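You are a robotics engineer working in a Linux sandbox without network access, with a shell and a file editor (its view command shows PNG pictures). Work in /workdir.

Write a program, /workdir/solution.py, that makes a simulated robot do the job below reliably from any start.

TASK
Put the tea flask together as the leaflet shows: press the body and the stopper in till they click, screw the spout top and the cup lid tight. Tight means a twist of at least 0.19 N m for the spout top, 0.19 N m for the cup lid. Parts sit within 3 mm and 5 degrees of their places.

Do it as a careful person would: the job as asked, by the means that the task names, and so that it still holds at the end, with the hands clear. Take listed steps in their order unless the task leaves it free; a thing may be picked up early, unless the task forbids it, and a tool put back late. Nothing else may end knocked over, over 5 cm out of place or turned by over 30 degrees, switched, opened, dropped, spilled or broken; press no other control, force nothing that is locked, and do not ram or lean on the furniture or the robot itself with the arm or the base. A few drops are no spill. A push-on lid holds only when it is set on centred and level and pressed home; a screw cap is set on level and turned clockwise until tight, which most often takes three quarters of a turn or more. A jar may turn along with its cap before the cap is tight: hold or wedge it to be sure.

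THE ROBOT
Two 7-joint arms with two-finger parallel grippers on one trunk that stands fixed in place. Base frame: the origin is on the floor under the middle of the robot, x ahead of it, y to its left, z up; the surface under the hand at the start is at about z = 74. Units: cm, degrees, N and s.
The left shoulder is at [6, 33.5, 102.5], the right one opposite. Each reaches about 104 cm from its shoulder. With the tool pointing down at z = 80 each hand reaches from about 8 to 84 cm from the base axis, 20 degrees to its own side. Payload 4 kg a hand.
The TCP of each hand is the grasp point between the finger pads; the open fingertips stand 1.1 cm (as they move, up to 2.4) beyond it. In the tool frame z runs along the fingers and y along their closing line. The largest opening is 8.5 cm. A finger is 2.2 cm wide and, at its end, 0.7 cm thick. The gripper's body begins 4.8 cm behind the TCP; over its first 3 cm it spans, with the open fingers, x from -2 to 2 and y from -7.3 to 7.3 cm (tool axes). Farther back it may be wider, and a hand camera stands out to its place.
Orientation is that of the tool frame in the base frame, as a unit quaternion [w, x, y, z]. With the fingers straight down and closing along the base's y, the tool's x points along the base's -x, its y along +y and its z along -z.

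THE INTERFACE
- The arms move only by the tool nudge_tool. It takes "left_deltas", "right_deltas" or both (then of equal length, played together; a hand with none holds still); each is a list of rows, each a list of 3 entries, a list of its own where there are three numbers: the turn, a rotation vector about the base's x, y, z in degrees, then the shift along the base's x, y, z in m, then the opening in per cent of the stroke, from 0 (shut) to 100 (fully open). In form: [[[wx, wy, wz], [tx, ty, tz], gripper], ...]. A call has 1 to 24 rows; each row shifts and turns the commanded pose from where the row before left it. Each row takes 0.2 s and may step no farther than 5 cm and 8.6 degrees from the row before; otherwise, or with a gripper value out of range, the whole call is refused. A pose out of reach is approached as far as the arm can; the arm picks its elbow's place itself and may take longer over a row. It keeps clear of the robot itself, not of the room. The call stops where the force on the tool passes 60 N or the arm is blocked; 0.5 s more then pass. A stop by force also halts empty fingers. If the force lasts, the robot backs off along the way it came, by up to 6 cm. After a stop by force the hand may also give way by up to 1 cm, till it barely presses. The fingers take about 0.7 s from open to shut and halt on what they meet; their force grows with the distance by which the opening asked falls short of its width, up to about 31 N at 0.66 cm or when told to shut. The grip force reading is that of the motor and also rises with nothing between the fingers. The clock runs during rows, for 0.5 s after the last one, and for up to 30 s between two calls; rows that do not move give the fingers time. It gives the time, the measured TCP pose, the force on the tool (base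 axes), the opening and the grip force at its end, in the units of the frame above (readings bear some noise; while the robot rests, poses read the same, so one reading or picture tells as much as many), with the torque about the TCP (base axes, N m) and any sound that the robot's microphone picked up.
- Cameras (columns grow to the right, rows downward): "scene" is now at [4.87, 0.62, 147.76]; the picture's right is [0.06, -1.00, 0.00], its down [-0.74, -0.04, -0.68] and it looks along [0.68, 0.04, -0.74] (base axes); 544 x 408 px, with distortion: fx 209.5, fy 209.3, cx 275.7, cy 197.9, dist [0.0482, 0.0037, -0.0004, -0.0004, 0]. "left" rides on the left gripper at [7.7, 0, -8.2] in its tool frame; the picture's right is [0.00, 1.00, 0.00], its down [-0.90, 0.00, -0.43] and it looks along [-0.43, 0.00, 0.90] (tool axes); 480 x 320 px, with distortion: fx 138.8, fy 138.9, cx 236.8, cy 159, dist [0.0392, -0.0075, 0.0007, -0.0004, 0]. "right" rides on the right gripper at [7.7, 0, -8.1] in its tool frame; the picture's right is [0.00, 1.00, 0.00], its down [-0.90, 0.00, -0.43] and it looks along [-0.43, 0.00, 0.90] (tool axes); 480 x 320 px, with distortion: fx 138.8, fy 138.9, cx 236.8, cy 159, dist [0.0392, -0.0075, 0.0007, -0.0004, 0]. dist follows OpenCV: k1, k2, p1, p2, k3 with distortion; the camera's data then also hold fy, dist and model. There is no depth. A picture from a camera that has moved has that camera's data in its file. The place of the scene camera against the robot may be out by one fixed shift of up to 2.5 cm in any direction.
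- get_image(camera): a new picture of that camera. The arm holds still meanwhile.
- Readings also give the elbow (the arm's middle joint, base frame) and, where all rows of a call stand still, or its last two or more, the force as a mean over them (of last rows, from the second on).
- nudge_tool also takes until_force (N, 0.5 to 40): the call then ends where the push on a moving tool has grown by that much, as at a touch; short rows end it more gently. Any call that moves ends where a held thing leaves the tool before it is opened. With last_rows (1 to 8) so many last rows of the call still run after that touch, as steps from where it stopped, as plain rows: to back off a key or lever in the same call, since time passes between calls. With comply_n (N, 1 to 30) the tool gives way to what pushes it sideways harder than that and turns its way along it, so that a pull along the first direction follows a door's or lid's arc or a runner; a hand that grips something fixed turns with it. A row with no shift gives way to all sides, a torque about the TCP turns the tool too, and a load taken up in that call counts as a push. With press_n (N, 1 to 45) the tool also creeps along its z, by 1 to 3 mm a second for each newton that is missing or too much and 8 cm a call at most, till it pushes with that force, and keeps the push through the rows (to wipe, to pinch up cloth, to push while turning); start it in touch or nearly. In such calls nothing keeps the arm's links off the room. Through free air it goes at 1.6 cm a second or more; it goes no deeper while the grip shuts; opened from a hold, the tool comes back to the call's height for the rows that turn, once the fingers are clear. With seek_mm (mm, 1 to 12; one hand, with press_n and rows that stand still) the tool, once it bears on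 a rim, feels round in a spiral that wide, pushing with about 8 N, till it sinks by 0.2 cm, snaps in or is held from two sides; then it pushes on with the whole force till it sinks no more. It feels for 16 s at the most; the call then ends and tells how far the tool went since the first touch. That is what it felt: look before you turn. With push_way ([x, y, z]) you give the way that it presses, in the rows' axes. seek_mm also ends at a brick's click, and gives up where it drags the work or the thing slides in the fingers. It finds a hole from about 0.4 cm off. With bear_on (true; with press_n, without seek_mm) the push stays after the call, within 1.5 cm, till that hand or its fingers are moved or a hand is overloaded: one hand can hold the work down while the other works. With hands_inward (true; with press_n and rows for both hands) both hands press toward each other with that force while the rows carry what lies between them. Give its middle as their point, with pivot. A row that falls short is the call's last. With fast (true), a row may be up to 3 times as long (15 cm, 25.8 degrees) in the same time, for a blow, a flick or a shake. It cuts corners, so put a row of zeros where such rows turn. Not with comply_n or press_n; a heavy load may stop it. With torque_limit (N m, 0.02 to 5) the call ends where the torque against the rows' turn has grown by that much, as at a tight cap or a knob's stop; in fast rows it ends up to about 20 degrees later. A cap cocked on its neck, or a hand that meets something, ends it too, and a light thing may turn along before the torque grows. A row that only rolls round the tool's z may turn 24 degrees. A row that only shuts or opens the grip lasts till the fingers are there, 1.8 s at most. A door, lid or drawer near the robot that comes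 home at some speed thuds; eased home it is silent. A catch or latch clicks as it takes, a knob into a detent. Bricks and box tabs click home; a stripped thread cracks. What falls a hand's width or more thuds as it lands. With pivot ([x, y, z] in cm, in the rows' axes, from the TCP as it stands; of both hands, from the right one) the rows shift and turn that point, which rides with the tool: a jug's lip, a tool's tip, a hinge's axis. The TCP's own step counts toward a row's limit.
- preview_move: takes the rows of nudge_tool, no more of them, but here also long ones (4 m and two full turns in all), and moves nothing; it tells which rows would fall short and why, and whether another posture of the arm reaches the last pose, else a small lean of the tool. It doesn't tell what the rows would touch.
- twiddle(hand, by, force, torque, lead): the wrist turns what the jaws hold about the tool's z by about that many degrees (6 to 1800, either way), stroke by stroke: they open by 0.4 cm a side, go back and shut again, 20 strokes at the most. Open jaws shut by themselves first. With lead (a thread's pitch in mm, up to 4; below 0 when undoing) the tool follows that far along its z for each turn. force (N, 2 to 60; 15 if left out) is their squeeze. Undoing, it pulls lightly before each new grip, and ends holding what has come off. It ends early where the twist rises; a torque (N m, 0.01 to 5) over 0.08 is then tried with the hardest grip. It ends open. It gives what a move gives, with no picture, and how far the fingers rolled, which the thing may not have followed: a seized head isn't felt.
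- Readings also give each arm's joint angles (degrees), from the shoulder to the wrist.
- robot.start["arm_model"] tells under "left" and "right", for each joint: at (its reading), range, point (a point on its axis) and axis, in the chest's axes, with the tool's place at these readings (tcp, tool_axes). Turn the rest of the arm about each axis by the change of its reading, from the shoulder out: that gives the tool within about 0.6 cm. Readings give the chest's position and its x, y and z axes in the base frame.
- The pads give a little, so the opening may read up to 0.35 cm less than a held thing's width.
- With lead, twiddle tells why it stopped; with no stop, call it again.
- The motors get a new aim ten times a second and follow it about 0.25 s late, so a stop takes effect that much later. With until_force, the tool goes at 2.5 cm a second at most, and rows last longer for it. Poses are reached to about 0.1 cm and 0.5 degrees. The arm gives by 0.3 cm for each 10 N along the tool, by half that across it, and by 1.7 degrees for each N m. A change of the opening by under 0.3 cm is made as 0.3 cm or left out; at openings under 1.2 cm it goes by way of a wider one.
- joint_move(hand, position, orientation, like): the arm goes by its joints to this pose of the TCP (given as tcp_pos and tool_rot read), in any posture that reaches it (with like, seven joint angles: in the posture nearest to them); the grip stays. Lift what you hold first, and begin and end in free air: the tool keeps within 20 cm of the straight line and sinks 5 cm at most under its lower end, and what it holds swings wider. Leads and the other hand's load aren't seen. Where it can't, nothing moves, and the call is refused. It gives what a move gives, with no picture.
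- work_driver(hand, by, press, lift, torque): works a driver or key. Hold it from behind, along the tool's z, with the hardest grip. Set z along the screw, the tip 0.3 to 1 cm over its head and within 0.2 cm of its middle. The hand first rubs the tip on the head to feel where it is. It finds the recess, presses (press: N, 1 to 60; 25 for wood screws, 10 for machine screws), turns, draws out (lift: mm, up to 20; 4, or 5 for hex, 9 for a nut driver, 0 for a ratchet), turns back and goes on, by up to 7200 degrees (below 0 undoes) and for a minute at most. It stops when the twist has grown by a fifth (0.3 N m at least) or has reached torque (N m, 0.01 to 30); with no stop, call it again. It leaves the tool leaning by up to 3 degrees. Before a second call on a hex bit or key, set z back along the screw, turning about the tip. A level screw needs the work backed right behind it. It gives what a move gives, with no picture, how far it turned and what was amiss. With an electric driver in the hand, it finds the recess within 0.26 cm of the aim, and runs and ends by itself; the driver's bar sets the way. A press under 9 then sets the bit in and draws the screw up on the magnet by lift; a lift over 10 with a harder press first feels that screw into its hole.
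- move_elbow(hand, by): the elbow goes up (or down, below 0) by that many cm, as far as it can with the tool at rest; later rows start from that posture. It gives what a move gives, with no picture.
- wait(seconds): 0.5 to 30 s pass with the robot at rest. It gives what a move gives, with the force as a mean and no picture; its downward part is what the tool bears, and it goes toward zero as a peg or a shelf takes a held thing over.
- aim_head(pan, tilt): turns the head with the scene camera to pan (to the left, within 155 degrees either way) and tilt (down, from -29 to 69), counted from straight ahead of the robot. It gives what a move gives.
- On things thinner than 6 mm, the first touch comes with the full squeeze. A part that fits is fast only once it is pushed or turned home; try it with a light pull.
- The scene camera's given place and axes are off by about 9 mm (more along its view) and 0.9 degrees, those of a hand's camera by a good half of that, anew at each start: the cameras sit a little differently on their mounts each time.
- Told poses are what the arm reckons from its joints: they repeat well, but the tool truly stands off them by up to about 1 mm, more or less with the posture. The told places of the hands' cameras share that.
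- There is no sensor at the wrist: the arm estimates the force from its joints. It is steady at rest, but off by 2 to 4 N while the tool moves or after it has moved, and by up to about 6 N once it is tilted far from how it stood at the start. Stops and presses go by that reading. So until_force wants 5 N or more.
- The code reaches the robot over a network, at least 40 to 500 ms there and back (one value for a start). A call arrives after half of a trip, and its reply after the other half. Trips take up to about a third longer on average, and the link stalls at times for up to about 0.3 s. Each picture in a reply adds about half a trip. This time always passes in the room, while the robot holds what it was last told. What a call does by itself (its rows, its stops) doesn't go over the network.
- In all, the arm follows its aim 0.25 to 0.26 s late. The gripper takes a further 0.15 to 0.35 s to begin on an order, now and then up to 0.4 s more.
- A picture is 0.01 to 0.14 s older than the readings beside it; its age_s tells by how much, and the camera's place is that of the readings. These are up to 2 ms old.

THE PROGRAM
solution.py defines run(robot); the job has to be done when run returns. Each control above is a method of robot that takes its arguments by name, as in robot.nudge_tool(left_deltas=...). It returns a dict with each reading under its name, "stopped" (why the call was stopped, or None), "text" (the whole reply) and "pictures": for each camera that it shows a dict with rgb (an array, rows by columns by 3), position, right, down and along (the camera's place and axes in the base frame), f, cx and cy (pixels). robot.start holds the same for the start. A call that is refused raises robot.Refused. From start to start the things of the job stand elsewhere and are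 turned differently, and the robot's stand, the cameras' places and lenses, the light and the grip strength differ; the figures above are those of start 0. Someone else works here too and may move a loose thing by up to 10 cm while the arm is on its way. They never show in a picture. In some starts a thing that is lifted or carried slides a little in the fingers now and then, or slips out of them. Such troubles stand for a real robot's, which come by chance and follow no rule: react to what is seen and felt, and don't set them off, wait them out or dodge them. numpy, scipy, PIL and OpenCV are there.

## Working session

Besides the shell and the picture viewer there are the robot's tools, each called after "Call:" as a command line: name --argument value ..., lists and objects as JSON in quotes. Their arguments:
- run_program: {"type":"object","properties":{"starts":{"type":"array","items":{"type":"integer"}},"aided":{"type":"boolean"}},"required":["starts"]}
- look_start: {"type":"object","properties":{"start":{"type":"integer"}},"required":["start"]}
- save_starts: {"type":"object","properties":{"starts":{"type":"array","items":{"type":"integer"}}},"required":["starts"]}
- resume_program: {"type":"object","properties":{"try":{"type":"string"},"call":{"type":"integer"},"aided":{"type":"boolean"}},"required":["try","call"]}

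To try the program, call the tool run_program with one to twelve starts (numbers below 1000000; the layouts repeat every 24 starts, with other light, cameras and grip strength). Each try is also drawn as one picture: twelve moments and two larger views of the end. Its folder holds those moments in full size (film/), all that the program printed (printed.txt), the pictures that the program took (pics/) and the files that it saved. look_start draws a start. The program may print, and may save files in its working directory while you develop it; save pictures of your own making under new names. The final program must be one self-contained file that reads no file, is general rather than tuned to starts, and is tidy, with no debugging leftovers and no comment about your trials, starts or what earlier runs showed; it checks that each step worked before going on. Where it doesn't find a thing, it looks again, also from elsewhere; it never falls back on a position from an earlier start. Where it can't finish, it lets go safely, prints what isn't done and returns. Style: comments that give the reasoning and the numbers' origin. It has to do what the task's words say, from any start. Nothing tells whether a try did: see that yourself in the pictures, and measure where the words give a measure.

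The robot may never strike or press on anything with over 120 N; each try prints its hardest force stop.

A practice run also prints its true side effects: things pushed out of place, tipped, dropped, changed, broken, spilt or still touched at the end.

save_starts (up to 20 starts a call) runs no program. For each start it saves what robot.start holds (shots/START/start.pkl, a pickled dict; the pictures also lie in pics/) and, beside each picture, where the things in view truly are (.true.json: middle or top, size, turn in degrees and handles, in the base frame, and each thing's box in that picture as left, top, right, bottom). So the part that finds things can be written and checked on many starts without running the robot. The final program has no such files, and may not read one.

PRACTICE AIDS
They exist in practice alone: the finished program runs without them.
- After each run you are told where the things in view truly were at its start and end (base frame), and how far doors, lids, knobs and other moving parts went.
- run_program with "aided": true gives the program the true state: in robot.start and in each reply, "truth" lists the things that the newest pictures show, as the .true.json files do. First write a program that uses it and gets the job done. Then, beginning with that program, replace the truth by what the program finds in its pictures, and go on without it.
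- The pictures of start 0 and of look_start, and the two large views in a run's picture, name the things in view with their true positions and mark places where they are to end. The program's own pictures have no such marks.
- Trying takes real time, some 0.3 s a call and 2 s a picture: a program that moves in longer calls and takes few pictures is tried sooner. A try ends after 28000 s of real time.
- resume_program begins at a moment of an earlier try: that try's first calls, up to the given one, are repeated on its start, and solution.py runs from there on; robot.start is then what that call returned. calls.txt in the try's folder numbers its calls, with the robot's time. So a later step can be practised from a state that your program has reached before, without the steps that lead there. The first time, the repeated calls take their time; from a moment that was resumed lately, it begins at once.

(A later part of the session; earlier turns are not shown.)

```bash
cd /workdir; cat src/60_job*
```

```text
# ---------------------------------------------------------------------------------------------
# Keeping track of the parts
# ---------------------------------------------------------------------------------------------

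FOUND = 0.45              # a part that is there scores over a half, clutter and shadows under 0.4
FAR = 5.0                 # the doubt about a place that only the scene camera has given
# Joint angles with the elbow up: at home, and (the right arm) level with the camera on top.
HOME_POSTURE, LEVEL_POSTURE = [-9, 18, 0, 124, 0, 68, 9], [-25, 55, -10, 110, 105, -85, -15]


class Watcher:
    """Moves the cameras about and keeps the bench up to date."""

    def __init__(self, robot):
        self.robot = robot
        self.left, self.right = Hand(robot, "left"), Hand(robot, "right")
        self.bench = Bench(self.left, self.right)
        self.mounts = {"left": Mount(0.7, 5.0), "right": Mount(0.7, 5.0), "scene": Mount(2.0, 0.2)}
        self.doubt = {}               # how far each known place may be off
        self.stay = {}                # a new token for a part each time it has been moved
        self.lost = {}                # where the missing parts were last seen, or None

    def take(self, camera):
        shot = self.robot.get_image(camera=camera)["pictures"][camera]
        picture = Picture(camera, shot, [box for hand in (self.left, self.right)
                                         for box in hand.boxes(hand.side == camera)])
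        return self.prepared(picture)

    def prepared(self, picture):
        self.mounts[picture.camera].correct(picture)
        picture.survey_table(self.bench.leaflet, 1.0 if picture.camera == "scene" else 0.3)
        return picture

    def record(self, part, pose, doubt):
        """Enters a part at a new place."""
        self.lost.pop(part, None)
        self.bench.poses[part], self.doubt[part], self.stay[part] = pose, doubt, object()

    def lose(self, part, spot):
        self.bench.poses.pop(part, None)
        self.lost[part] = spot

    def sure(self, but):
        """The other parts whose places are known well enough to tell what they hide."""
        return [(part, pose) for part, pose in self.bench.others(but) if self.doubt[part] < 1.5]

    # Moving about

    def travel(self, hand, goal, ignoring=None):
        way = self.bench.way(hand, hand.pose, goal, hand.load, self.bench.obstacles(hand, ignoring))
        if way is None:
            raise Mishap(f"the {hand.side} hand has no way to its goal")
        hand.move(*way, step=3.6)

    def park(self, hand):
        if hand is self.right and self.bench.station:
            self.leave_station()
        if np.linalg.norm(hand.pose.p - hand.home.p) > 2:
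            self.travel(hand, hand.home)
        if hand.swivel > 30:
            hand.swing(hand.home, HOME_POSTURE)

    def make_room(self, hand):
        """Only one hand at a time works over the table."""
        if hand is self.right:
            self.park(self.left)
            if self.bench.station:
                self.leave_station()
        elif not self.bench.station:
            self.park(self.right)
        if hand.swivel > 80:
            self.park(hand)

    def leave_station(self):
        right = self.right
        self.park(self.left)
        if self.bench.station == "holding":
            right.open()
            self.bench.station = "watching"
            right.move(right.pose.shifted(-5 * EY), step=1.5)
        x, y, z = right.pose.p
        right.move(right.pose.shifted((101 - z) * UP), Pose(np.array([x, y - 6, 101]), right.pose.R))
        right.swing(right.home, HOME_POSTURE)
        self.bench.station = None

    def free_hands(self):
        return (self.left,) if self.bench.station else (self.left, self.right)

    def visit(self, spot, distance):
        """Brings the nearest free hand's camera to a spot. Returns that hand, or None if none can."""
        for hand in sorted(self.free_hands(), key=lambda hand: flat(spot - hand.shoulder)):
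            for extra in (0, 4, 8):
                view = self.bench.view(hand, spot, distance + extra)
                if view:
                    self.make_room(hand)
                    self.travel(hand, view)
                    return hand
        return None

    # Looking

    def locate(self, picture, part):
        """A sighting of a part at or near its known place, or None."""
        pose, doubt, others = self.bench.poses[part], self.doubt[part], self.sure(part)
        distance = np.linalg.norm(pose.p - picture.pose.p)
        picture.exclude([other for other in others if np.linalg.norm(other[1].p - picture.pose.p) < distance])
        best = examine(picture, part, pose, others=others)
        if best.score < 0.55 or doubt > 1:
            tilt = min(part.tilts, key=lambda tilt: abs(tilt - pose.tilt))
            area = square(pose.world(part.middle), doubt + 1.5)
            best = max([best] + likeliest(picture, part, [tilt], area, others), key=lambda s: s.score)
        return best if best.score > FOUND else None

    def look(self, hand, target=None):
        """Checks and refines the places of the parts that a hand's camera sees well. A part that
        should plainly be there and isn't counts as lost. Tells whether the target was found."""
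        picture, mount, poses = self.take(hand.side), self.mounts[hand.side], self.bench.poses
        distance = {part: np.linalg.norm(pose.world(part.middle) - picture.pose.p)
                    for part, pose in poses.items()}
        for part in sorted(poses, key=distance.get):
            pose, others = poses[part], self.sure(part)
            plain = (part in PARTS and distance[part] < min(32, 1.6 * (picture.pose.p[2] - TABLE))
                     and picture.inside(picture.project(pose.world(part.middle)), 25)
                     and visible_edges(picture, part, pose, others)[4] > 0.8)
            if not plain and part is not target:
                continue
            sighting = self.locate(picture, part)
            if sighting is None:
                if part is target or (self.doubt[part] < 1 and distance[part] < 24):
                    self.lose(part, pose.world(part.middle))
                continue
            # An error of a pixel grows with the distance, and again as the view gets more slanted.
            seen, doubt = sighting.fit.pose, 0.6 * (distance[part] / 30) ** 2
            moved = flat(seen.world(part.middle) - pose.world(part.middle))
            if moved > max(self.doubt[part], 2.0 if len(mount.notes) < 12 else 1.0):
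                self.record(part, seen, doubt)
            elif part is target or doubt < self.doubt[part]:
                poses[part], self.doubt[part] = seen, doubt
            if seen.tilt < 5 and len(mount.notes) < 60:
                mount.note(picture, part, seen, others, self.stay[part], seen)
        if len(mount.notes) > mount.solved:
            mount.solve()
        return target in poses

    def calibrate(self, hand):
        """Looks at one part from several sides and heights, which tells how the camera sits."""
        mount, poses = self.mounts[hand.side], self.bench.poses
        self.make_room(hand)
        for turned, distance, aside in ((0, 16, (0, 0)), (75, 10, (-1, 3)), (20, 15, (6, -7)),
                                        (-70, 8, (3, 2)), (-20, 7, (0, -1))):
            targets = [part for part in poses if poses[part].tilt < 5]
            targets.sort(key=lambda part: abs(flat(poses[part].p - hand.shoulder) - 52)
                         + 12 * (part in (BASKET, LID, RING)))       # these show the weakest edges
            for part in targets:
                view = self.bench.view(hand, poses[part].world(part.middle), distance, turned, aside)
                if view:
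                    self.travel(hand, view)
                    self.look(hand, part)
                    break
            if turned != -20:             # places are no better yet than the camera is known
                for part in poses:
                    self.doubt[part] = max(self.doubt[part], 1.4)
        if len(mount.notes) < 3:
            raise GiveUp(f"the {hand.side} camera shows none of the parts")

    def find_leaflet(self):
        """Returns a picture of the whole table, with the leaflet found in it."""
        for pan, tilt in ((0, 52), (0, 44), (14, 48), (-14, 48)):
            self.robot.aim_head(pan=pan, tilt=tilt)
            picture = self.take("scene")
            self.bench.leaflet = Leaflet.find(picture)
            if self.bench.leaflet:
                return self.prepared(picture)
        raise GiveUp("the leaflet isn't to be seen, so the arms can't keep clear of it")

    def survey(self):
        """Finds the leaflet and the parts, and learns how the three cameras sit."""
        bench = self.bench
        for hand in (self.left, self.right):
            hand.swing(hand.home, HOME_POSTURE)
        scene, rough = self.find_leaflet(), {}
        # The plainest parts first, so that the grey ones can't be mistaken for them.
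        for part in (BOOT, STOPPER, SLEEVE, SPOUT, RING, CUP, BODY, BASKET, LID):
            found = likeliest(scene, part, part.tilts[:1], ROOM, list(rough.items()), 6)
            if found and found[0].score > FOUND:
                rough[part] = found[0].fit.pose
                self.record(part, rough[part], FAR)
            else:
                self.lose(part, None)
        for hand in (self.right, self.left):
            self.calibrate(hand)
        for part in sorted(rough, key=lambda part: -rough[part].p[1]):
            if part in bench.poses and self.doubt[part] > 1:
                self.confirm(part)
        for part, pose in rough.items():
            if part in bench.poses and pose.tilt < 5 and flat(bench.poses[part].p - pose.p) < FAR:
                self.mounts["scene"].note(scene, part, pose, (), part, bench.poses[part])
        self.mounts["scene"].solve()
        bench.leaflet = Leaflet.find(self.prepared(scene)) or bench.leaflet

    def confirm(self, part):
        hand = self.visit(self.bench.poses[part].world(part.middle), 12 + part.height / 2)
        return hand is not None and self.look(hand, part)

    def search_near(self, part, spot):
        """Looks for a part, lying in any way, around a spot, and then closely at what might be it."""
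        hand = self.visit(np.array([*spot[:2], TABLE]), 20)
        if hand is None:
            return False
        found = likeliest(self.take(hand.side), part, part.tilts, square(spot, 17), self.sure(part))
        for sighting in found[:2]:
            middle = sighting.fit.pose.world(part.middle)
            hand = sighting.score > 0.35 and self.visit(middle, 10 + part.height / 2)
            if hand:
                close = likeliest(self.take(hand.side), part, part.tilts, square(middle, 5), self.sure(part))
                if close and close[0].score > FOUND:
                    self.record(part, close[0].fit.pose, 0.3)
                    return True
        return False

    def search(self, part):
        """Finds a lost part: where it was last, then from the head, then spot by spot."""
        if self.lost[part] is not None and self.search_near(part, self.lost[part]):
            return
        self.park(self.left)
        for hand in (self.left, self.right) if self.bench.station else (self.right,):
            self.park(hand)
            found = likeliest(self.take("scene"), part, part.tilts, ((20, 110), (-60, 50)), self.sure(part))
            for sighting in found[:2]:
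                if sighting.score > 0.35 and self.search_near(part, sighting.fit.pose.world(part.middle)):
                    return
        if not any(self.search_near(part, spot) for spot in grid([38, 58, 78], [32, 12, -8, -28, -44])):
            raise GiveUp(f"the {part.name} can't be found")


# ---------------------------------------------------------------------------------------------
# The job
# ---------------------------------------------------------------------------------------------

TOUCH, BUMP = 6.0, 10.0   # N; the force reading wanders by up to 4 N in a move
PRESS = 35.0              # N; push fits take 30 N at the most
TIGHT = 0.4               # N m; twice what is asked, because the wrist's reading is rough


class Job(Watcher):
    def __init__(self, robot):
        super().__init__(robot)
        self.built = []               # the parts that are in their seats
        self.perched = None           # the next part's pose while it sits on the flask
        self.attempts = 0             # at mounting it
        self.tight = set()            # the caps that have withstood the full twist

    # Picking up and setting down

    def grasp(self, hand, part, pose, tool, width):
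        """Comes down on a part from straight above and grips it."""
        hand.aim = min(width + PLAY, STROKE)
        hand.move(tool.shifted((hand.pose.p[2] - tool.p[2]) * UP), rest=3)
        if hand.feel_down(hand.pose.p[2] - tool.p[2], 0.45, BUMP) > 0.4:
            raise Mishap(f"the fingers met something on the way to the {part.name}")
        if np.abs(hand.pose.p - tool.p).max() > 0.12:
            hand.settle(tool)
        if not hand.close(width):
            raise Mishap(f"the fingers didn't get hold of the {part.name}")
        hand.load = Load(part, centred(hand.pose.inverse() @ pose), width)

    def pick(self, part, grasp):
        """Takes a part from the table, after a last look from just above it: it may have been moved."""
        hand, tool, poses = grasp.hand, grasp.tool, self.bench.poses
        planned = poses[part]
        self.make_room(hand)
        hand.aim = STROKE
        self.travel(hand, self.bench.hover(part, planned, tool, grasp.width))
        if not self.look(hand, part):
            raise Mishap(f"the {part.name} isn't where it was")
        pose, R = poses[part], tool.R
        axis = 0 if part is RING else 2
        if part is RING or 20 < pose.tilt < 160:
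            R = leaning(bearing(pose.R[:, axis]) - bearing(planned.R[:, axis])) @ R
        tool, width = part.grip(pose, R)
        if (flat(tool.p - grasp.tool.p) > 1.5 or np.linalg.norm(turn_between(R, grasp.tool.R)) > 12
                or self.bench.difficulty(hand, part, pose, tool, width,
                                         self.bench.obstacles(hand, part)) == np.inf):
            raise Mishap(f"the {part.name} lies otherwise than planned")
        self.doubt[part] = 2.0
        self.grasp(hand, part, pose, tool, width)
        del poses[part]
        hand.move(hand.pose.shifted(2 * UP), step=1.0)

    def set_down(self, hand, tool, pose):
        part, _, width = hand.load
        self.travel(hand, tool.shifted(1.8 * UP))
        hand.feel_down(hand.pose.p[2] - tool.p[2], 0.2, TOUCH)      # it may have slid down a little
        hand.open(width + PLAY)
        if pose.tilt < 60:
            pose = part.resting(pose.world(part.middle), leaning(bearing(pose.R[:, 0])))
        self.record(part, pose, 2.0)
        hand.move(self.bench.hover(part, pose, tool, width), step=1.2)
        hand.open()
        self.look(hand, part)

    def set_out(self):
        """Makes one move toward having all parts ready. Tells whether one was needed."""
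        bench = self.bench
        zone = np.array(bench.work_zone(True))
        unready = [part for part, pose in bench.poses.items() if not bench.ready(part, pose)]
        if not unready:
            return False
        # First what is in the way; the body last, so that the hands needn't pass it standing.
        unready.sort(key=lambda part: (part is BODY and bench.clearance(
            bench.poses[part].world(part.hull), zone) > 1.5, part is bench.flask))
        crowding = [part for part, pose in bench.poses.items() if part in PARTS and part not in unready
                    and any(flat(pose.p - bench.poses[other].p) < 13 for other in unready)]
        for part in unready if bench.station else unready + crowding:
            move = bench.next_move(part, self.free_hands())
            if move:
                grasp, release = move
                self.pick(part, grasp)
                self.set_down(grasp.hand, *release)
                return True
        if not bench.station:
            raise GiveUp(f"no hand can get at the {unready[0].name}")
        self.leave_station()
        return True

    # At the flask

    def take_station(self, hold):
        """Brings the right hand level beside the flask, and has it hold the body if asked."""
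        bench, right = self.bench, self.right
        watch = level_pose(bench.site, WATCH_FROM)
        if bench.station == "watching" and np.linalg.norm(right.pose.p - watch.p) > 2:
            self.leave_station()
        if bench.station is None:
            self.park(self.left)
            right.open()
            right.swing(level_pose(bench.site, 14, 27), LEVEL_POSTURE)
            bench.station = "watching"
            right.move(watch.shifted(7 * UP))
            if right.feel_down(7, 0.5, BUMP) > 1:
                raise Mishap("something lies in the right hand's way")
        if hold and bench.station != "holding":
            picture, flask = self.take("right"), bench.flask
            fit = fit_edges(picture, flask, bench.poses[flask], (0.5, 0.1, 0.3), reach=6.0)
            if fit.match < 0.4:
                self.lose(flask, bench.site)
                raise Mishap("the flask isn't where it was")
            right.move(level_pose(fit.pose.p, 3), step=2.0)
            right.play([level_pose(fit.pose.p, 0)], 0.5, until_force=BUMP)
            right.settle(level_pose(fit.pose.p, 0))
            bench.station = "holding"
            if not right.close(2 * BODY.radius):
                self.leave_station()
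                raise Mishap("the right hand didn't get hold of the flask")

    def seat_pose(self, part, height):
        """A part's pose on the flask's axis, with its underside that high over the table."""
        return Pose(np.array([*self.bench.poses[self.bench.flask].p[:2], TABLE + height]), np.eye(3))

    def load_pose(self):
        return self.left.pose @ self.left.load.pose

    def holding_at(self, spot):
        """The left tool's pose that holds its load upright with its underside at a spot. The fingers
        close along y, so only the right camera need tell how the load sits in them."""
        load = self.left.load
        axis = load.pose.R[:, 2]
        R = pointing(0, np.degrees(np.arctan2(axis[0], -axis[2])))
        if np.linalg.norm(turn_between(self.left.pose.R, R)) < 1.0:
            R = self.left.pose.R
        return Pose(spot - R @ load.pose.p, R)

    def sight_flask(self, part):
        """Measures the flask's axis with the left camera, which looks down past the held part."""
        bench, host, load = self.bench, JOINTS[part].host, self.left.load
        picture, flask = self.take("left"), bench.flask
        pose, held = bench.poses[flask], [(load.part, self.load_pose())]
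        fit = fit_edges(picture, flask, pose, (0.3, 0.3, 0.02), others=held, reach=5.0)
        picture.exclude(held)
        if bench.station != "holding" and colour_scores(picture, flask, fit.pose, np.zeros((1, 3))) * fit.match < 0.1:
            self.lose(flask, pose.p)
            raise Mishap("the flask isn't where it was")
        if host in (BASKET, SPOUT):               # these needn't be quite on the body's axis
            seat = JOINTS[host].seat * UP
            fit = fit_edges(picture, host, fit.pose.shifted(seat), (0.1, 0.1, 0.02), reach=2.0,
                            others=held + [(assembled([BODY, RING]), fit.pose)])
        bench.poses[flask] = Pose(np.array([*fit.pose.p[:2], TABLE]), np.eye(3))

    def side_picture(self, others=()):
        """A picture by the right camera, shifted so that it has the flask where the left hand has it."""
        picture, flask = self.take("right"), self.bench.flask
        pose = self.bench.poses[flask]
        fit = fit_edges(picture, flask, pose, (0.3, 0.15, 0.15), others=others, reach=6.0)
        picture.pose = picture.pose.shifted(pose.p - fit.pose.p)
        return picture

    def sight_load(self):
        """Measures with the right camera how the load has slid and tipped between the fingers."""
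        left, flask = self.left, self.bench.flask
        part, expected = left.load.part, self.load_pose()
        picture = self.side_picture([(part, expected)])
        fits = [fit_edges(picture, part, expected.shifted(dx * EX + dz * UP), (0.3, 0.01, 0.3), (0, 4, 0),
                          [(flask, self.bench.poses[flask])], 5.0)
                for dx, dz in ((0, 0), (0, -0.5), (0.4, 0), (-0.4, 0))]
        fit = max(fits, key=lambda fit: fit.match - 0.1 * np.linalg.norm(fit.pose.p - expected.p))
        if fit.match > 0.3:
            left.load = left.load._replace(pose=centred(left.pose.inverse() @ fit.pose))

    def height(self):
        return self.load_pose().p[2] - TABLE

    def insert(self, part):
        """Lines the held part up over the flask and lowers it a little way into or onto its host."""
        left, joint, flask = self.left, JOINTS[part], self.bench.flask
        above, ready = flask.height + 1.3, joint.mouth + 0.35
        self.travel(left, self.holding_at(self.seat_pose(part, above).p - (part.radius + 3.2) * EX), flask)
        self.sight_flask(part)
        left.move(self.holding_at(self.seat_pose(part, above).p), step=2.0)
        self.sight_load()
        # x is measured against the flask itself, so where the part catches, y is tried on both sides.
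        for offset in (0, 0.1, -0.1, 0.2, -0.2):
            left.settle(self.holding_at(self.seat_pose(part, self.height()).p + offset * EY))
            if left.feel_down(self.height() - ready, 0.3, BUMP) > 0.4:
                raise Mishap(f"the {part.name} met the flask too soon")
            for _ in range(3):
                self.sight_load()
                before = left.pose.p
                left.settle(self.holding_at(self.seat_pose(part, ready).p + offset * EY))
                if np.linalg.norm(left.pose.p - before) < 0.25:
                    break
            if left.feel_down(0.9, 0.08, TOUCH) < 0.3:
                return
            left.move(left.pose.shifted(0.7 * UP), step=0.5)
        raise Mishap(f"the {part.name} doesn't go in")

    def press_home(self, part):
        """The arm gives by 0.3 cm for each 10 N, so it is aimed well past the seat."""
        for _ in range(2):
            reply = self.left.play([self.left.pose.shifted(-2.2 * UP)], 0.12, until_force=PRESS)
            if "heard" in reply["text"]:
                return
            self.left.move(self.left.pose.shifted(0.2 * UP))
        if self.height() > JOINTS[part].seat + 0.3:
            raise Mishap(f"the {part.name} didn't click")

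    def screw_tight(self, part, tool):
        """Turns a cap that sits on its thread, gripping it anew on the flask's axis."""
        self.left.settle(tool)
        for _ in range(3):
            reply = self.left.call("twiddle", hand="left", by=900, force=25, torque=TIGHT, lead=3.5)
            if "rose to the torque" in (reply["stopped"] or ""):
                self.tight.add(part)
                return
        raise Mishap(f"the {part.name} doesn't get tight")

    def withdraw(self, part):
        left = self.left
        left.open(part.width(part.reach, np.inf) + 1.4)
        left.move(left.pose.shifted(1.5 * UP), step=0.6, rest=0)
        left.move(left.pose.shifted(7 * UP), step=2.0)

    def find_on_flask(self, part):
        """The part's pose if the right camera shows it on the flask, in its seat or higher up."""
        flask, joint = self.bench.flask, JOINTS[part]
        below = [(flask, self.bench.poses[flask])]
        picture = self.side_picture([(part, self.seat_pose(part, joint.seat))])
        best = (0.4, None)
        for height in np.arange(joint.seat, joint.mouth + 0.5, 0.4):
            fit = fit_edges(picture, part, self.seat_pose(part, height), (0.15, 0.05, 0.25), (0, 3, 0), below)
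            score = fit.match - 0.1 * (height > joint.seat)
            if score > best[0]:
                best = (score, fit.pose)
        return best[1]

    def is_seated(self, part, pose):
        """The task allows 3 mm and 5 degrees."""
        return (pose.tilt < 4 and (part in self.tight or part not in SCREWED)
                and np.linalg.norm(pose.p - self.seat_pose(part, JOINTS[part].seat).p) < 0.27)

    def search(self, part):
        """A part that went missing over the flask may well be on it."""
        spot, flask = self.lost[part], self.bench.poses.get(self.bench.flask)
        if (self.bench.station and part is PARTS[len(self.built)] and flask is not None
                and spot is not None and flat(spot - flask.p) < 4):
            self.perched = self.find_on_flask(part)
            if self.perched:
                del self.lost[part]
                return
        super().search(part)

    def mount(self, part):
        """Brings a part to the flask, or takes it where it sits on it, and makes it fast."""
        bench, left, joint = self.bench, self.left, JOINTS[part]
        pose, self.perched = self.perched, None
        try:
            if pose is None:
                self.take_station(hold=part not in (BODY, SLEEVE))
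                grasps = bench.grasps(left, part, bench.poses[part], [0])
                if not grasps:
                    raise Mishap(f"the {part.name} is hemmed in")
                self.pick(part, grasps[0])
                self.insert(part)
            else:
                self.regrip(part, pose)
            if left.load:
                left.feel_down(self.height() - joint.stop + 0.1, 0.2, TOUCH)
            if part in PRESSED:
                self.press_home(part)
            if part in SCREWED:
                tool, width = part.grip(self.seat_pose(part, joint.stop), pointing(0))
                left.open(width + 0.8)            # the cap levels itself on its thread
                self.screw_tight(part, tool)
            self.withdraw(part)
        finally:
            if part not in bench.poses and left.load is None:
                self.lose(part, bench.site)

    def regrip(self, part, pose):
        """Grips a part that sits on the flask; one that is cocked or still on the rim is set on anew."""
        left, joint = self.left, JOINTS[part]
        height = max(pose.p[2] - TABLE, joint.stop)
        tool, width = part.grip(Pose(np.array([*pose.p[:2], TABLE + height]), np.eye(3)), pointing(0))
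        left.aim = STROKE
        self.travel(left, tool.shifted((part.height - part.reach + 2) * UP), self.bench.flask)
        self.grasp(left, part, pose, tool, width)
        if pose.tilt > 4 or height > joint.mouth - 0.3:
            left.move(left.pose.shifted((self.bench.flask.height + 1.3 - height) * UP), step=0.5)
            self.insert(part)

    def add(self, part):
        """Counts a part as built in: from now on it and those before it are one thing."""
        bench = self.bench
        self.built.append(part)
        self.perched, self.attempts = None, 0
        if part is not BOOT:
            pose = bench.poses.pop(bench.flask)
            bench.flask = assembled(self.built)
            self.record(bench.flask, pose, 0.2)
        print(f"the {part.name} is in place")

    def attempt(self, part):
        self.attempts += 1
        if part is BOOT:
            self.add(part)
        elif self.attempts > 8:
            raise GiveUp(f"the {part.name} won't take its seat")
        else:
            self.mount(part)

    def recover(self):
        """Gets the hands empty and up after a mishap."""
        for hand in self.free_hands():
            load = hand.load
            if load and not hand.holds(load.width):
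                self.lose(load.part, hand.pose.p)
                hand.load = None
            if hand.load is None and hand.aim == 0:
                hand.open(hand.opening + PLAY)
            if hand.pose.p[2] < 92 or flat(hand.pose.p - self.bench.site) < 9:
                hand.play([hand.pose.shifted((4 if hand.load else 8) * UP)], 1.0, until_force=2 * BUMP)
            if hand.load:
                spots = self.bench.free_spots(load.part, hand.pose.p)
                for tilt in sorted(load.part.tilts):
                    release = self.bench.carry(hand, hand.pose, load, spots, tilt, lambda pose: True)
                    if release:
                        self.set_down(hand, *release)
                        break
                else:
                    raise GiveUp(f"there is no room to put the {load.part.name} down")
            hand.aim = STROKE

    def work(self):
        self.survey()
        mishaps, upset = 0, False
        while len(self.built) < len(PARTS):
            part = PARTS[len(self.built)]
            try:
                if upset:
                    self.recover()
                    upset = False
                while self.lost:
                    self.search(next(iter(self.lost)))
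                if self.perched and self.is_seated(part, self.perched):
                    self.add(part)
                elif self.perched or not self.set_out():
                    self.attempt(part)
            except Mishap as mishap:
                print(mishap)
                mishaps, upset = mishaps + 1, True
                if mishaps > 20:
                    raise GiveUp("too much has gone wrong") from mishap
        self.park(self.left)
        self.park(self.right)


def run(robot):
    job = Job(robot)
    try:
        job.work()
        print("the flask is together")
    except (GiveUp, Mishap) as reason:
        print(f"stopped: {reason}; not done: " + ", ".join(part.name for part in PARTS[len(job.built):]))
```

```bash
cd /workdir; cat src/50_plan*
```

```text
# ---------------------------------------------------------------------------------------------
# Planning
# ---------------------------------------------------------------------------------------------

# The flask is built where the left hand reaches it from above and the right one from the side.
HOME = np.array([43.0, -5.0, TABLE])
HOLD_HEIGHT = 8.3         # the right hand holds the bare stretch of body between sleeve and ring
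WATCH_FROM = 8.0          # or waits that far back, clear of the left hand's fingers
PLAY = 2.0                # the fingers open that much wider than a part

Grasp = namedtuple("Grasp", "cost hand tool width")


def level_pose(flask, back, height=HOLD_HEIGHT):
    """The right hand's pose beside the flask: level, pointing left, its camera on top."""
    return Pose(np.array([flask[0], flask[1] - 0.7 - back, TABLE + height]), pointing(90, 90))


class Bench:
    """What is known of the table, and the moves that this allows.

    Everything counts as solid down to the table, so a hand that is clear in some pose can also
    get there, and away, straight from above."""

    def __init__(self, left, right):
        self.left, self.right = left, right
        self.leaflet = None
        self.poses = {}               # of the parts that lie about, and of the flask
        self.flask = BOOT             # what has been built so far
        self.station = None           # "watching" or "holding" while the right hand is at the flask

    @property
    def site(self):
        """Where the flask is, or is to be."""
        pose = self.poses.get(self.flask)
        near = pose is not None and flat(pose.p - HOME) < (3 if self.flask is BOOT else 11)
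        return pose.p if near else HOME

    def others(self, part):
        return [(other, pose) for other, pose in self.poses.items() if other is not part]

    def work_zone(self, finished):
        """The right arm's room at the flask; with finished, also the most that it and the flask take."""
        x, y, _ = self.site
        back = 0 if self.station == "holding" and not finished else WATCH_FROM
        rows = [[x, y - 4 - (0 if finished else back), x, y - 6 - back, 7.5, TABLE + 10.5],
                [x, y - 13, x, y - 30 - back, 5.0, TABLE + 18],
                [x, y - 32, x, y - 32 - back, 7.0, 140.0]]
        return rows + finished * [[x - 2.6, y, x + 2.6, y, 3.1, TABLE + 18.7]]

    def obstacles(self, hand, without=None, planned=False):
        """Footprints of all that this hand must avoid; with planned, while the flask is being built."""
        other = self.right if hand is self.left else self.left
        rows = [[-50, 150, 200, 150, 100, 200], [25, -155, 200, -155, 100, 100]]   # wall, other kit
        for part, pose in self.others(without):
            rows += part.footprints(pose)
        if planned or (self.station and hand is self.left):
            rows += self.work_zone(planned)
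        else:
            x, y, _ = other.home.p               # its knuckles, and its wrist ahead of them
            rows += [[x + 2, y, *other.shoulder[:2], 8.0, 200], [x, y, x + 15, y, 5.5, 200]]
        return np.array(rows)

    def gaps(self, points, obstacles):
        """How far each point is beside, and how far above, each obstacle and the leaflet."""
        start, run = obstacles[:, :2], obstacles[:, 2:4] - obstacles[:, :2]
        offset = points[:, None, :2] - start
        share = np.clip((offset * run).sum(2) / ((run * run).sum(1) + 1e-9), 0, 1)
        beside = flat(offset - share[..., None] * run) - obstacles[:, 4]
        above = points[:, 2:] - obstacles[:, 5]
        if self.leaflet is None:
            return beside, above
        x, y, z = self.leaflet.pose.local(points).T + [[1.0], [0], [0]]       # it is known to 1 cm
        slope = Leaflet.SLOPE[2] / Leaflet.SLOPE[0]
        return (np.column_stack([beside, np.maximum(-x, np.abs(y) - 22.5)]),
                np.column_stack([above, z - np.clip(slope * x, 0, 28)]))

    def clearance(self, points, obstacles):
        return np.maximum(*self.gaps(points, obstacles)).min()

    def way(self, hand, start, goal, load, obstacles):
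        """Poses that lead from start to goal over everything between, or None if there are none.
        A load stays as low as it can, so that it doesn't fall far if it slips."""
        points = hand_points(STROKE if load is None else load.width)
        if load is not None:
            points = np.vstack([points, load.pose.world(load.part.hull)])
        first, last = np.array(hand.angles(start)), np.array(hand.angles(goal))
        count = int(max(flat(goal.p - start.p) / 3.3, np.linalg.norm(last - first) / 8)) + 2
        poses = [Pose(start.p + s * (goal.p - start.p), pointing(*(first + s * (last - first))))
                 for s in np.linspace(0, 1, count)]
        margin, heights = 2.5 if load is None else 1.6, []
        for pose in poses:
            cloud = pose.world(points)
            beside, above = self.gaps(cloud, obstacles)
            near = beside < np.where(above < -40, 0.0, 2.0)        # what is too high can only be passed
            lowest = min(cloud[:, 2].min() - TABLE, above[near].min(initial=np.inf))
            heights.append(max(pose.p[2] + margin - lowest,
                               pose.p[2] if load is None else min(start.p[2], goal.p[2])))
        heights = np.max([np.pad(heights, 1, "edge")[k:k + count] for k in range(3)], 0)
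        heights = np.minimum(np.maximum.accumulate(heights), np.maximum.accumulate(heights[::-1])[::-1])
        if heights.max() > 118:
            return None
        poses = [Pose(np.array([*pose.p[:2], z]), pose.R) for pose, z in zip(poses, heights)]
        return poses[:1] + poses + poses[-1:] + [goal]          # a pause keeps each corner square

    def hover(self, part, pose, tool, width):
        """The pose over a grip from which the camera sees the part whole, past the fingertips."""
        lowest = tool.world(hand_points(min(width + PLAY, STROKE)))[:, 2].min()
        return tool.shifted(max(5.0, pose.world(part.hull)[:, 2].max() + 2.5 - lowest) * UP)

    def difficulty(self, hand, part, pose, tool, width, obstacles):
        """The cost of gripping or releasing a part so; infinite if it can't be done."""
        cost = hand.strain(tool)
        if cost < np.inf:
            cost += hand.strain(self.hover(part, pose, tool, width).shifted(3 * UP))
        if cost == np.inf:
            return cost
        opening = min(width + PLAY, STROKE)
        body = tool.world(hand_points(opening, 8))              # palm, wrist and camera
        room = self.clearance(tool.world(hand_points(opening)), obstacles)
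        if (room < 0.35 or body[:, 2].min() < TABLE + 0.7
                or tool.world(hand_points(opening, 4))[:, 2].min() < TABLE + 0.3
                or self.clearance(body, np.array(part.footprints(pose))) < 0.2):
            return np.inf
        return cost + 3 * ramp(room, 2.0, 0.0) ** 2

    def grasps(self, hand, part, pose, pitches, planned=False):
        """The ways in which this hand can grip a part, the easiest first."""
        if part is RING:            # the loop must lie between the fingers
            yaws = bearing(pose.R[:, 0]) + np.array([0, 12, -12, 180, 192, 168])
        elif 20 < pose.tilt < 160:
            yaws = bearing(pose.R[:, 2]) + np.array([0, 180])
        else:
            yaws = hand.azimuth(pose.p) + np.arange(-120, 121, 20)
        obstacles, found = self.obstacles(hand, part, planned), []
        for yaw, pitch in product(yaws, pitches):
            tool, width = part.grip(pose, pointing(yaw, pitch))
            cost = self.difficulty(hand, part, pose, tool, width, obstacles) + abs(pitch) / 40
            if cost < np.inf:
                found.append(Grasp(cost + abs(wrap(yaw - hand.azimuth(pose.p))) / 300, hand, tool, width))
        return sorted(found, key=lambda grasp: grasp.cost)

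    def ready(self, part, pose):
        """Whether the building can go on with a part there: the flask on its site, any other part
        upright, out of the right arm's way, and free for the left hand from straight above."""
        if pose.tilt > 20 or part is self.flask:
            return pose.tilt <= 20 and flat(pose.p - self.site) < 3
        return (self.clearance(pose.world(part.hull), np.array(self.work_zone(True))) > 1.5
                and bool(self.grasps(self.left, part, pose, [0], planned=True)))

    def free_spots(self, part, near, lying=False):
        """Spots where a part would have room, the best first and no two close together."""
        if part is self.flask and not lying:
            return [HOME]
        spots = grid(np.arange(44.0 if lying else 39.0, 72, 1.5), np.arange(-26.0, 37, 1.5))
        extent = part.height / 2 + 1 if lying else part.radius + (1.5 if part is RING else 0)
        room = self.gaps(spots, self.obstacles(self.left, part, planned=not lying))[0].min(1) - extent
        cost = (3 * ramp(room, 5.5, 1.0) + flat(spots - near) / 40
                + ramp(np.abs(flat(spots - self.left.shoulder) - 52), 8, 18))
        cost[(room < 1.5) | (flat(spots - self.left.shoulder) > 69)] = np.inf
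        best = []
        while len(best) < 12 and cost.min() < np.inf:
            best.append(spots[cost.argmin()])
            cost[flat(spots - best[-1]) < 5] = np.inf
        return best

    def releases(self, hand, start, load, spot, tilt):
        """Poses in which a load held at start can be let go at a spot with a tilt, the easiest first:
        each as (cost, the tool's pose, the part's pose)."""
        part, (yaw, pitch) = load.part, hand.angles(start)
        axis = start.R @ load.pose.R[:, 2]
        lean = np.degrees(np.arctan2(axis @ heading(yaw), axis[2]))
        leans = (180, -180) if abs(lean) > 175 else (lean,)
        obstacles, found = self.obstacles(hand, part), []
        for lean, offset in product(leans, range(-140, 141, 20)):
            new_pitch = pitch + lean - np.sign(lean) * tilt
            if not -50 < new_pitch < 75:
                continue
            R = pointing(hand.azimuth(spot) + offset, new_pitch)
            pose = part.resting(spot, R @ load.pose.R)
            tool = pose @ load.pose.inverse()
            drop = max(0, TABLE + 0.1 - tool.world(hand_points(load.width)[:36])[:, 2].min())
            tool = tool.shifted(drop * UP)
            cost = self.difficulty(hand, part, pose, tool, load.width, obstacles)
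            if drop < 1.5 and cost < np.inf and self.clearance(pose.world(part.hull), obstacles) > 1.0:
                found.append((cost + drop + abs(offset) / 300, tool, pose))
        return sorted(found, key=lambda release: release[0])

    def carry(self, hand, start, load, spots, tilt, good):
        """The first release at one of the spots that the arm can get to and that is good."""
        for spot in spots:
            for _, tool, pose in self.releases(hand, start, load, spot, tilt)[:4]:
                if good(pose):
                    way = self.way(hand, start, tool, load, self.obstacles(hand, load.part))
                    if way and all(hand.strain(step) < np.inf for step in way[::2]):
                        return tool, pose
        return None

    def transfer(self, part, pose, hands, tilt, spots, good):
        """A grasp and a release that bring a part to one of the spots with a tilt, or None."""
        turning = abs(pose.tilt - tilt) > 20
        pitches = (-45, -38, -30, 45, 52, 60, 68) if turning else (0, 15, 25, 35, 45, -15, -30)
        grasps = sorted((grasp for hand in hands for grasp in self.grasps(hand, part, pose, pitches)),
                        key=lambda grasp: grasp.cost)
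        for grasp in grasps[:16]:
            load = Load(part, grasp.tool.inverse() @ pose, grasp.width)
            release = self.carry(grasp.hand, grasp.tool, load, spots, tilt, good)
            if release:
                return grasp, release
        return None

    def next_move(self, part, hands):
        """A transfer that makes a part ready, or failing that one after which another can."""
        @lru_cache(maxsize=None)
        def has_room(spot):
            return self.ready(part, Pose(np.array(spot), np.eye(3)))

        def direct(pose, hands):
            # A flat part that is let go at a slant of less than its tipping angle falls upright.
            slants = (0, 30, 50) if part in (BOOT, LID) and pose.tilt > 20 else (0,)
            spots = [spot for spot in self.free_spots(part, pose.world(part.middle))
                     if part is RING or has_room(tuple(spot))]
            for slant in slants:
                move = self.transfer(part, pose, hands, slant, spots,
                                     lambda end: part is not RING or self.ready(part, end))
                if move:
                    return move
            return None

        pose = self.poses[part]
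        move = direct(pose, hands)
        both = (self.left,) if self.station else (self.left, self.right)
        spots = self.free_spots(part, (HOME + pose.p) / 2, lying=True)[:5]
        for tilt in sorted(part.tilts):
            if move is None and pose.tilt - 115 < tilt < pose.tilt + 20:
                move = self.transfer(part, pose, hands, tilt, spots, lambda end: direct(end, both))
        return move

    def view(self, hand, spot, distance, turned=0, aside=(0, 0)):
        """A pose from which this hand's camera sees a spot that far beyond the TCP, or None."""
        obstacles, best = self.obstacles(hand), (np.inf, None)
        for yaw, pitch in product((0, 30, -30, 60, -60), (0, 15, 30, 45)):
            R = pointing(hand.azimuth(spot) + turned + yaw, pitch)
            tool = Pose(spot - R @ [1.0 + aside[0], aside[1], distance], R)
            cost = hand.strain(tool) + hand.strain(tool.shifted(4 * UP)) + abs(yaw) / 30 + pitch / 30
            if cost < best[0] and self.clearance(tool.world(hand_points(STROKE)), obstacles) > 2.5:
                best = (cost, tool)
        return best[1]
```

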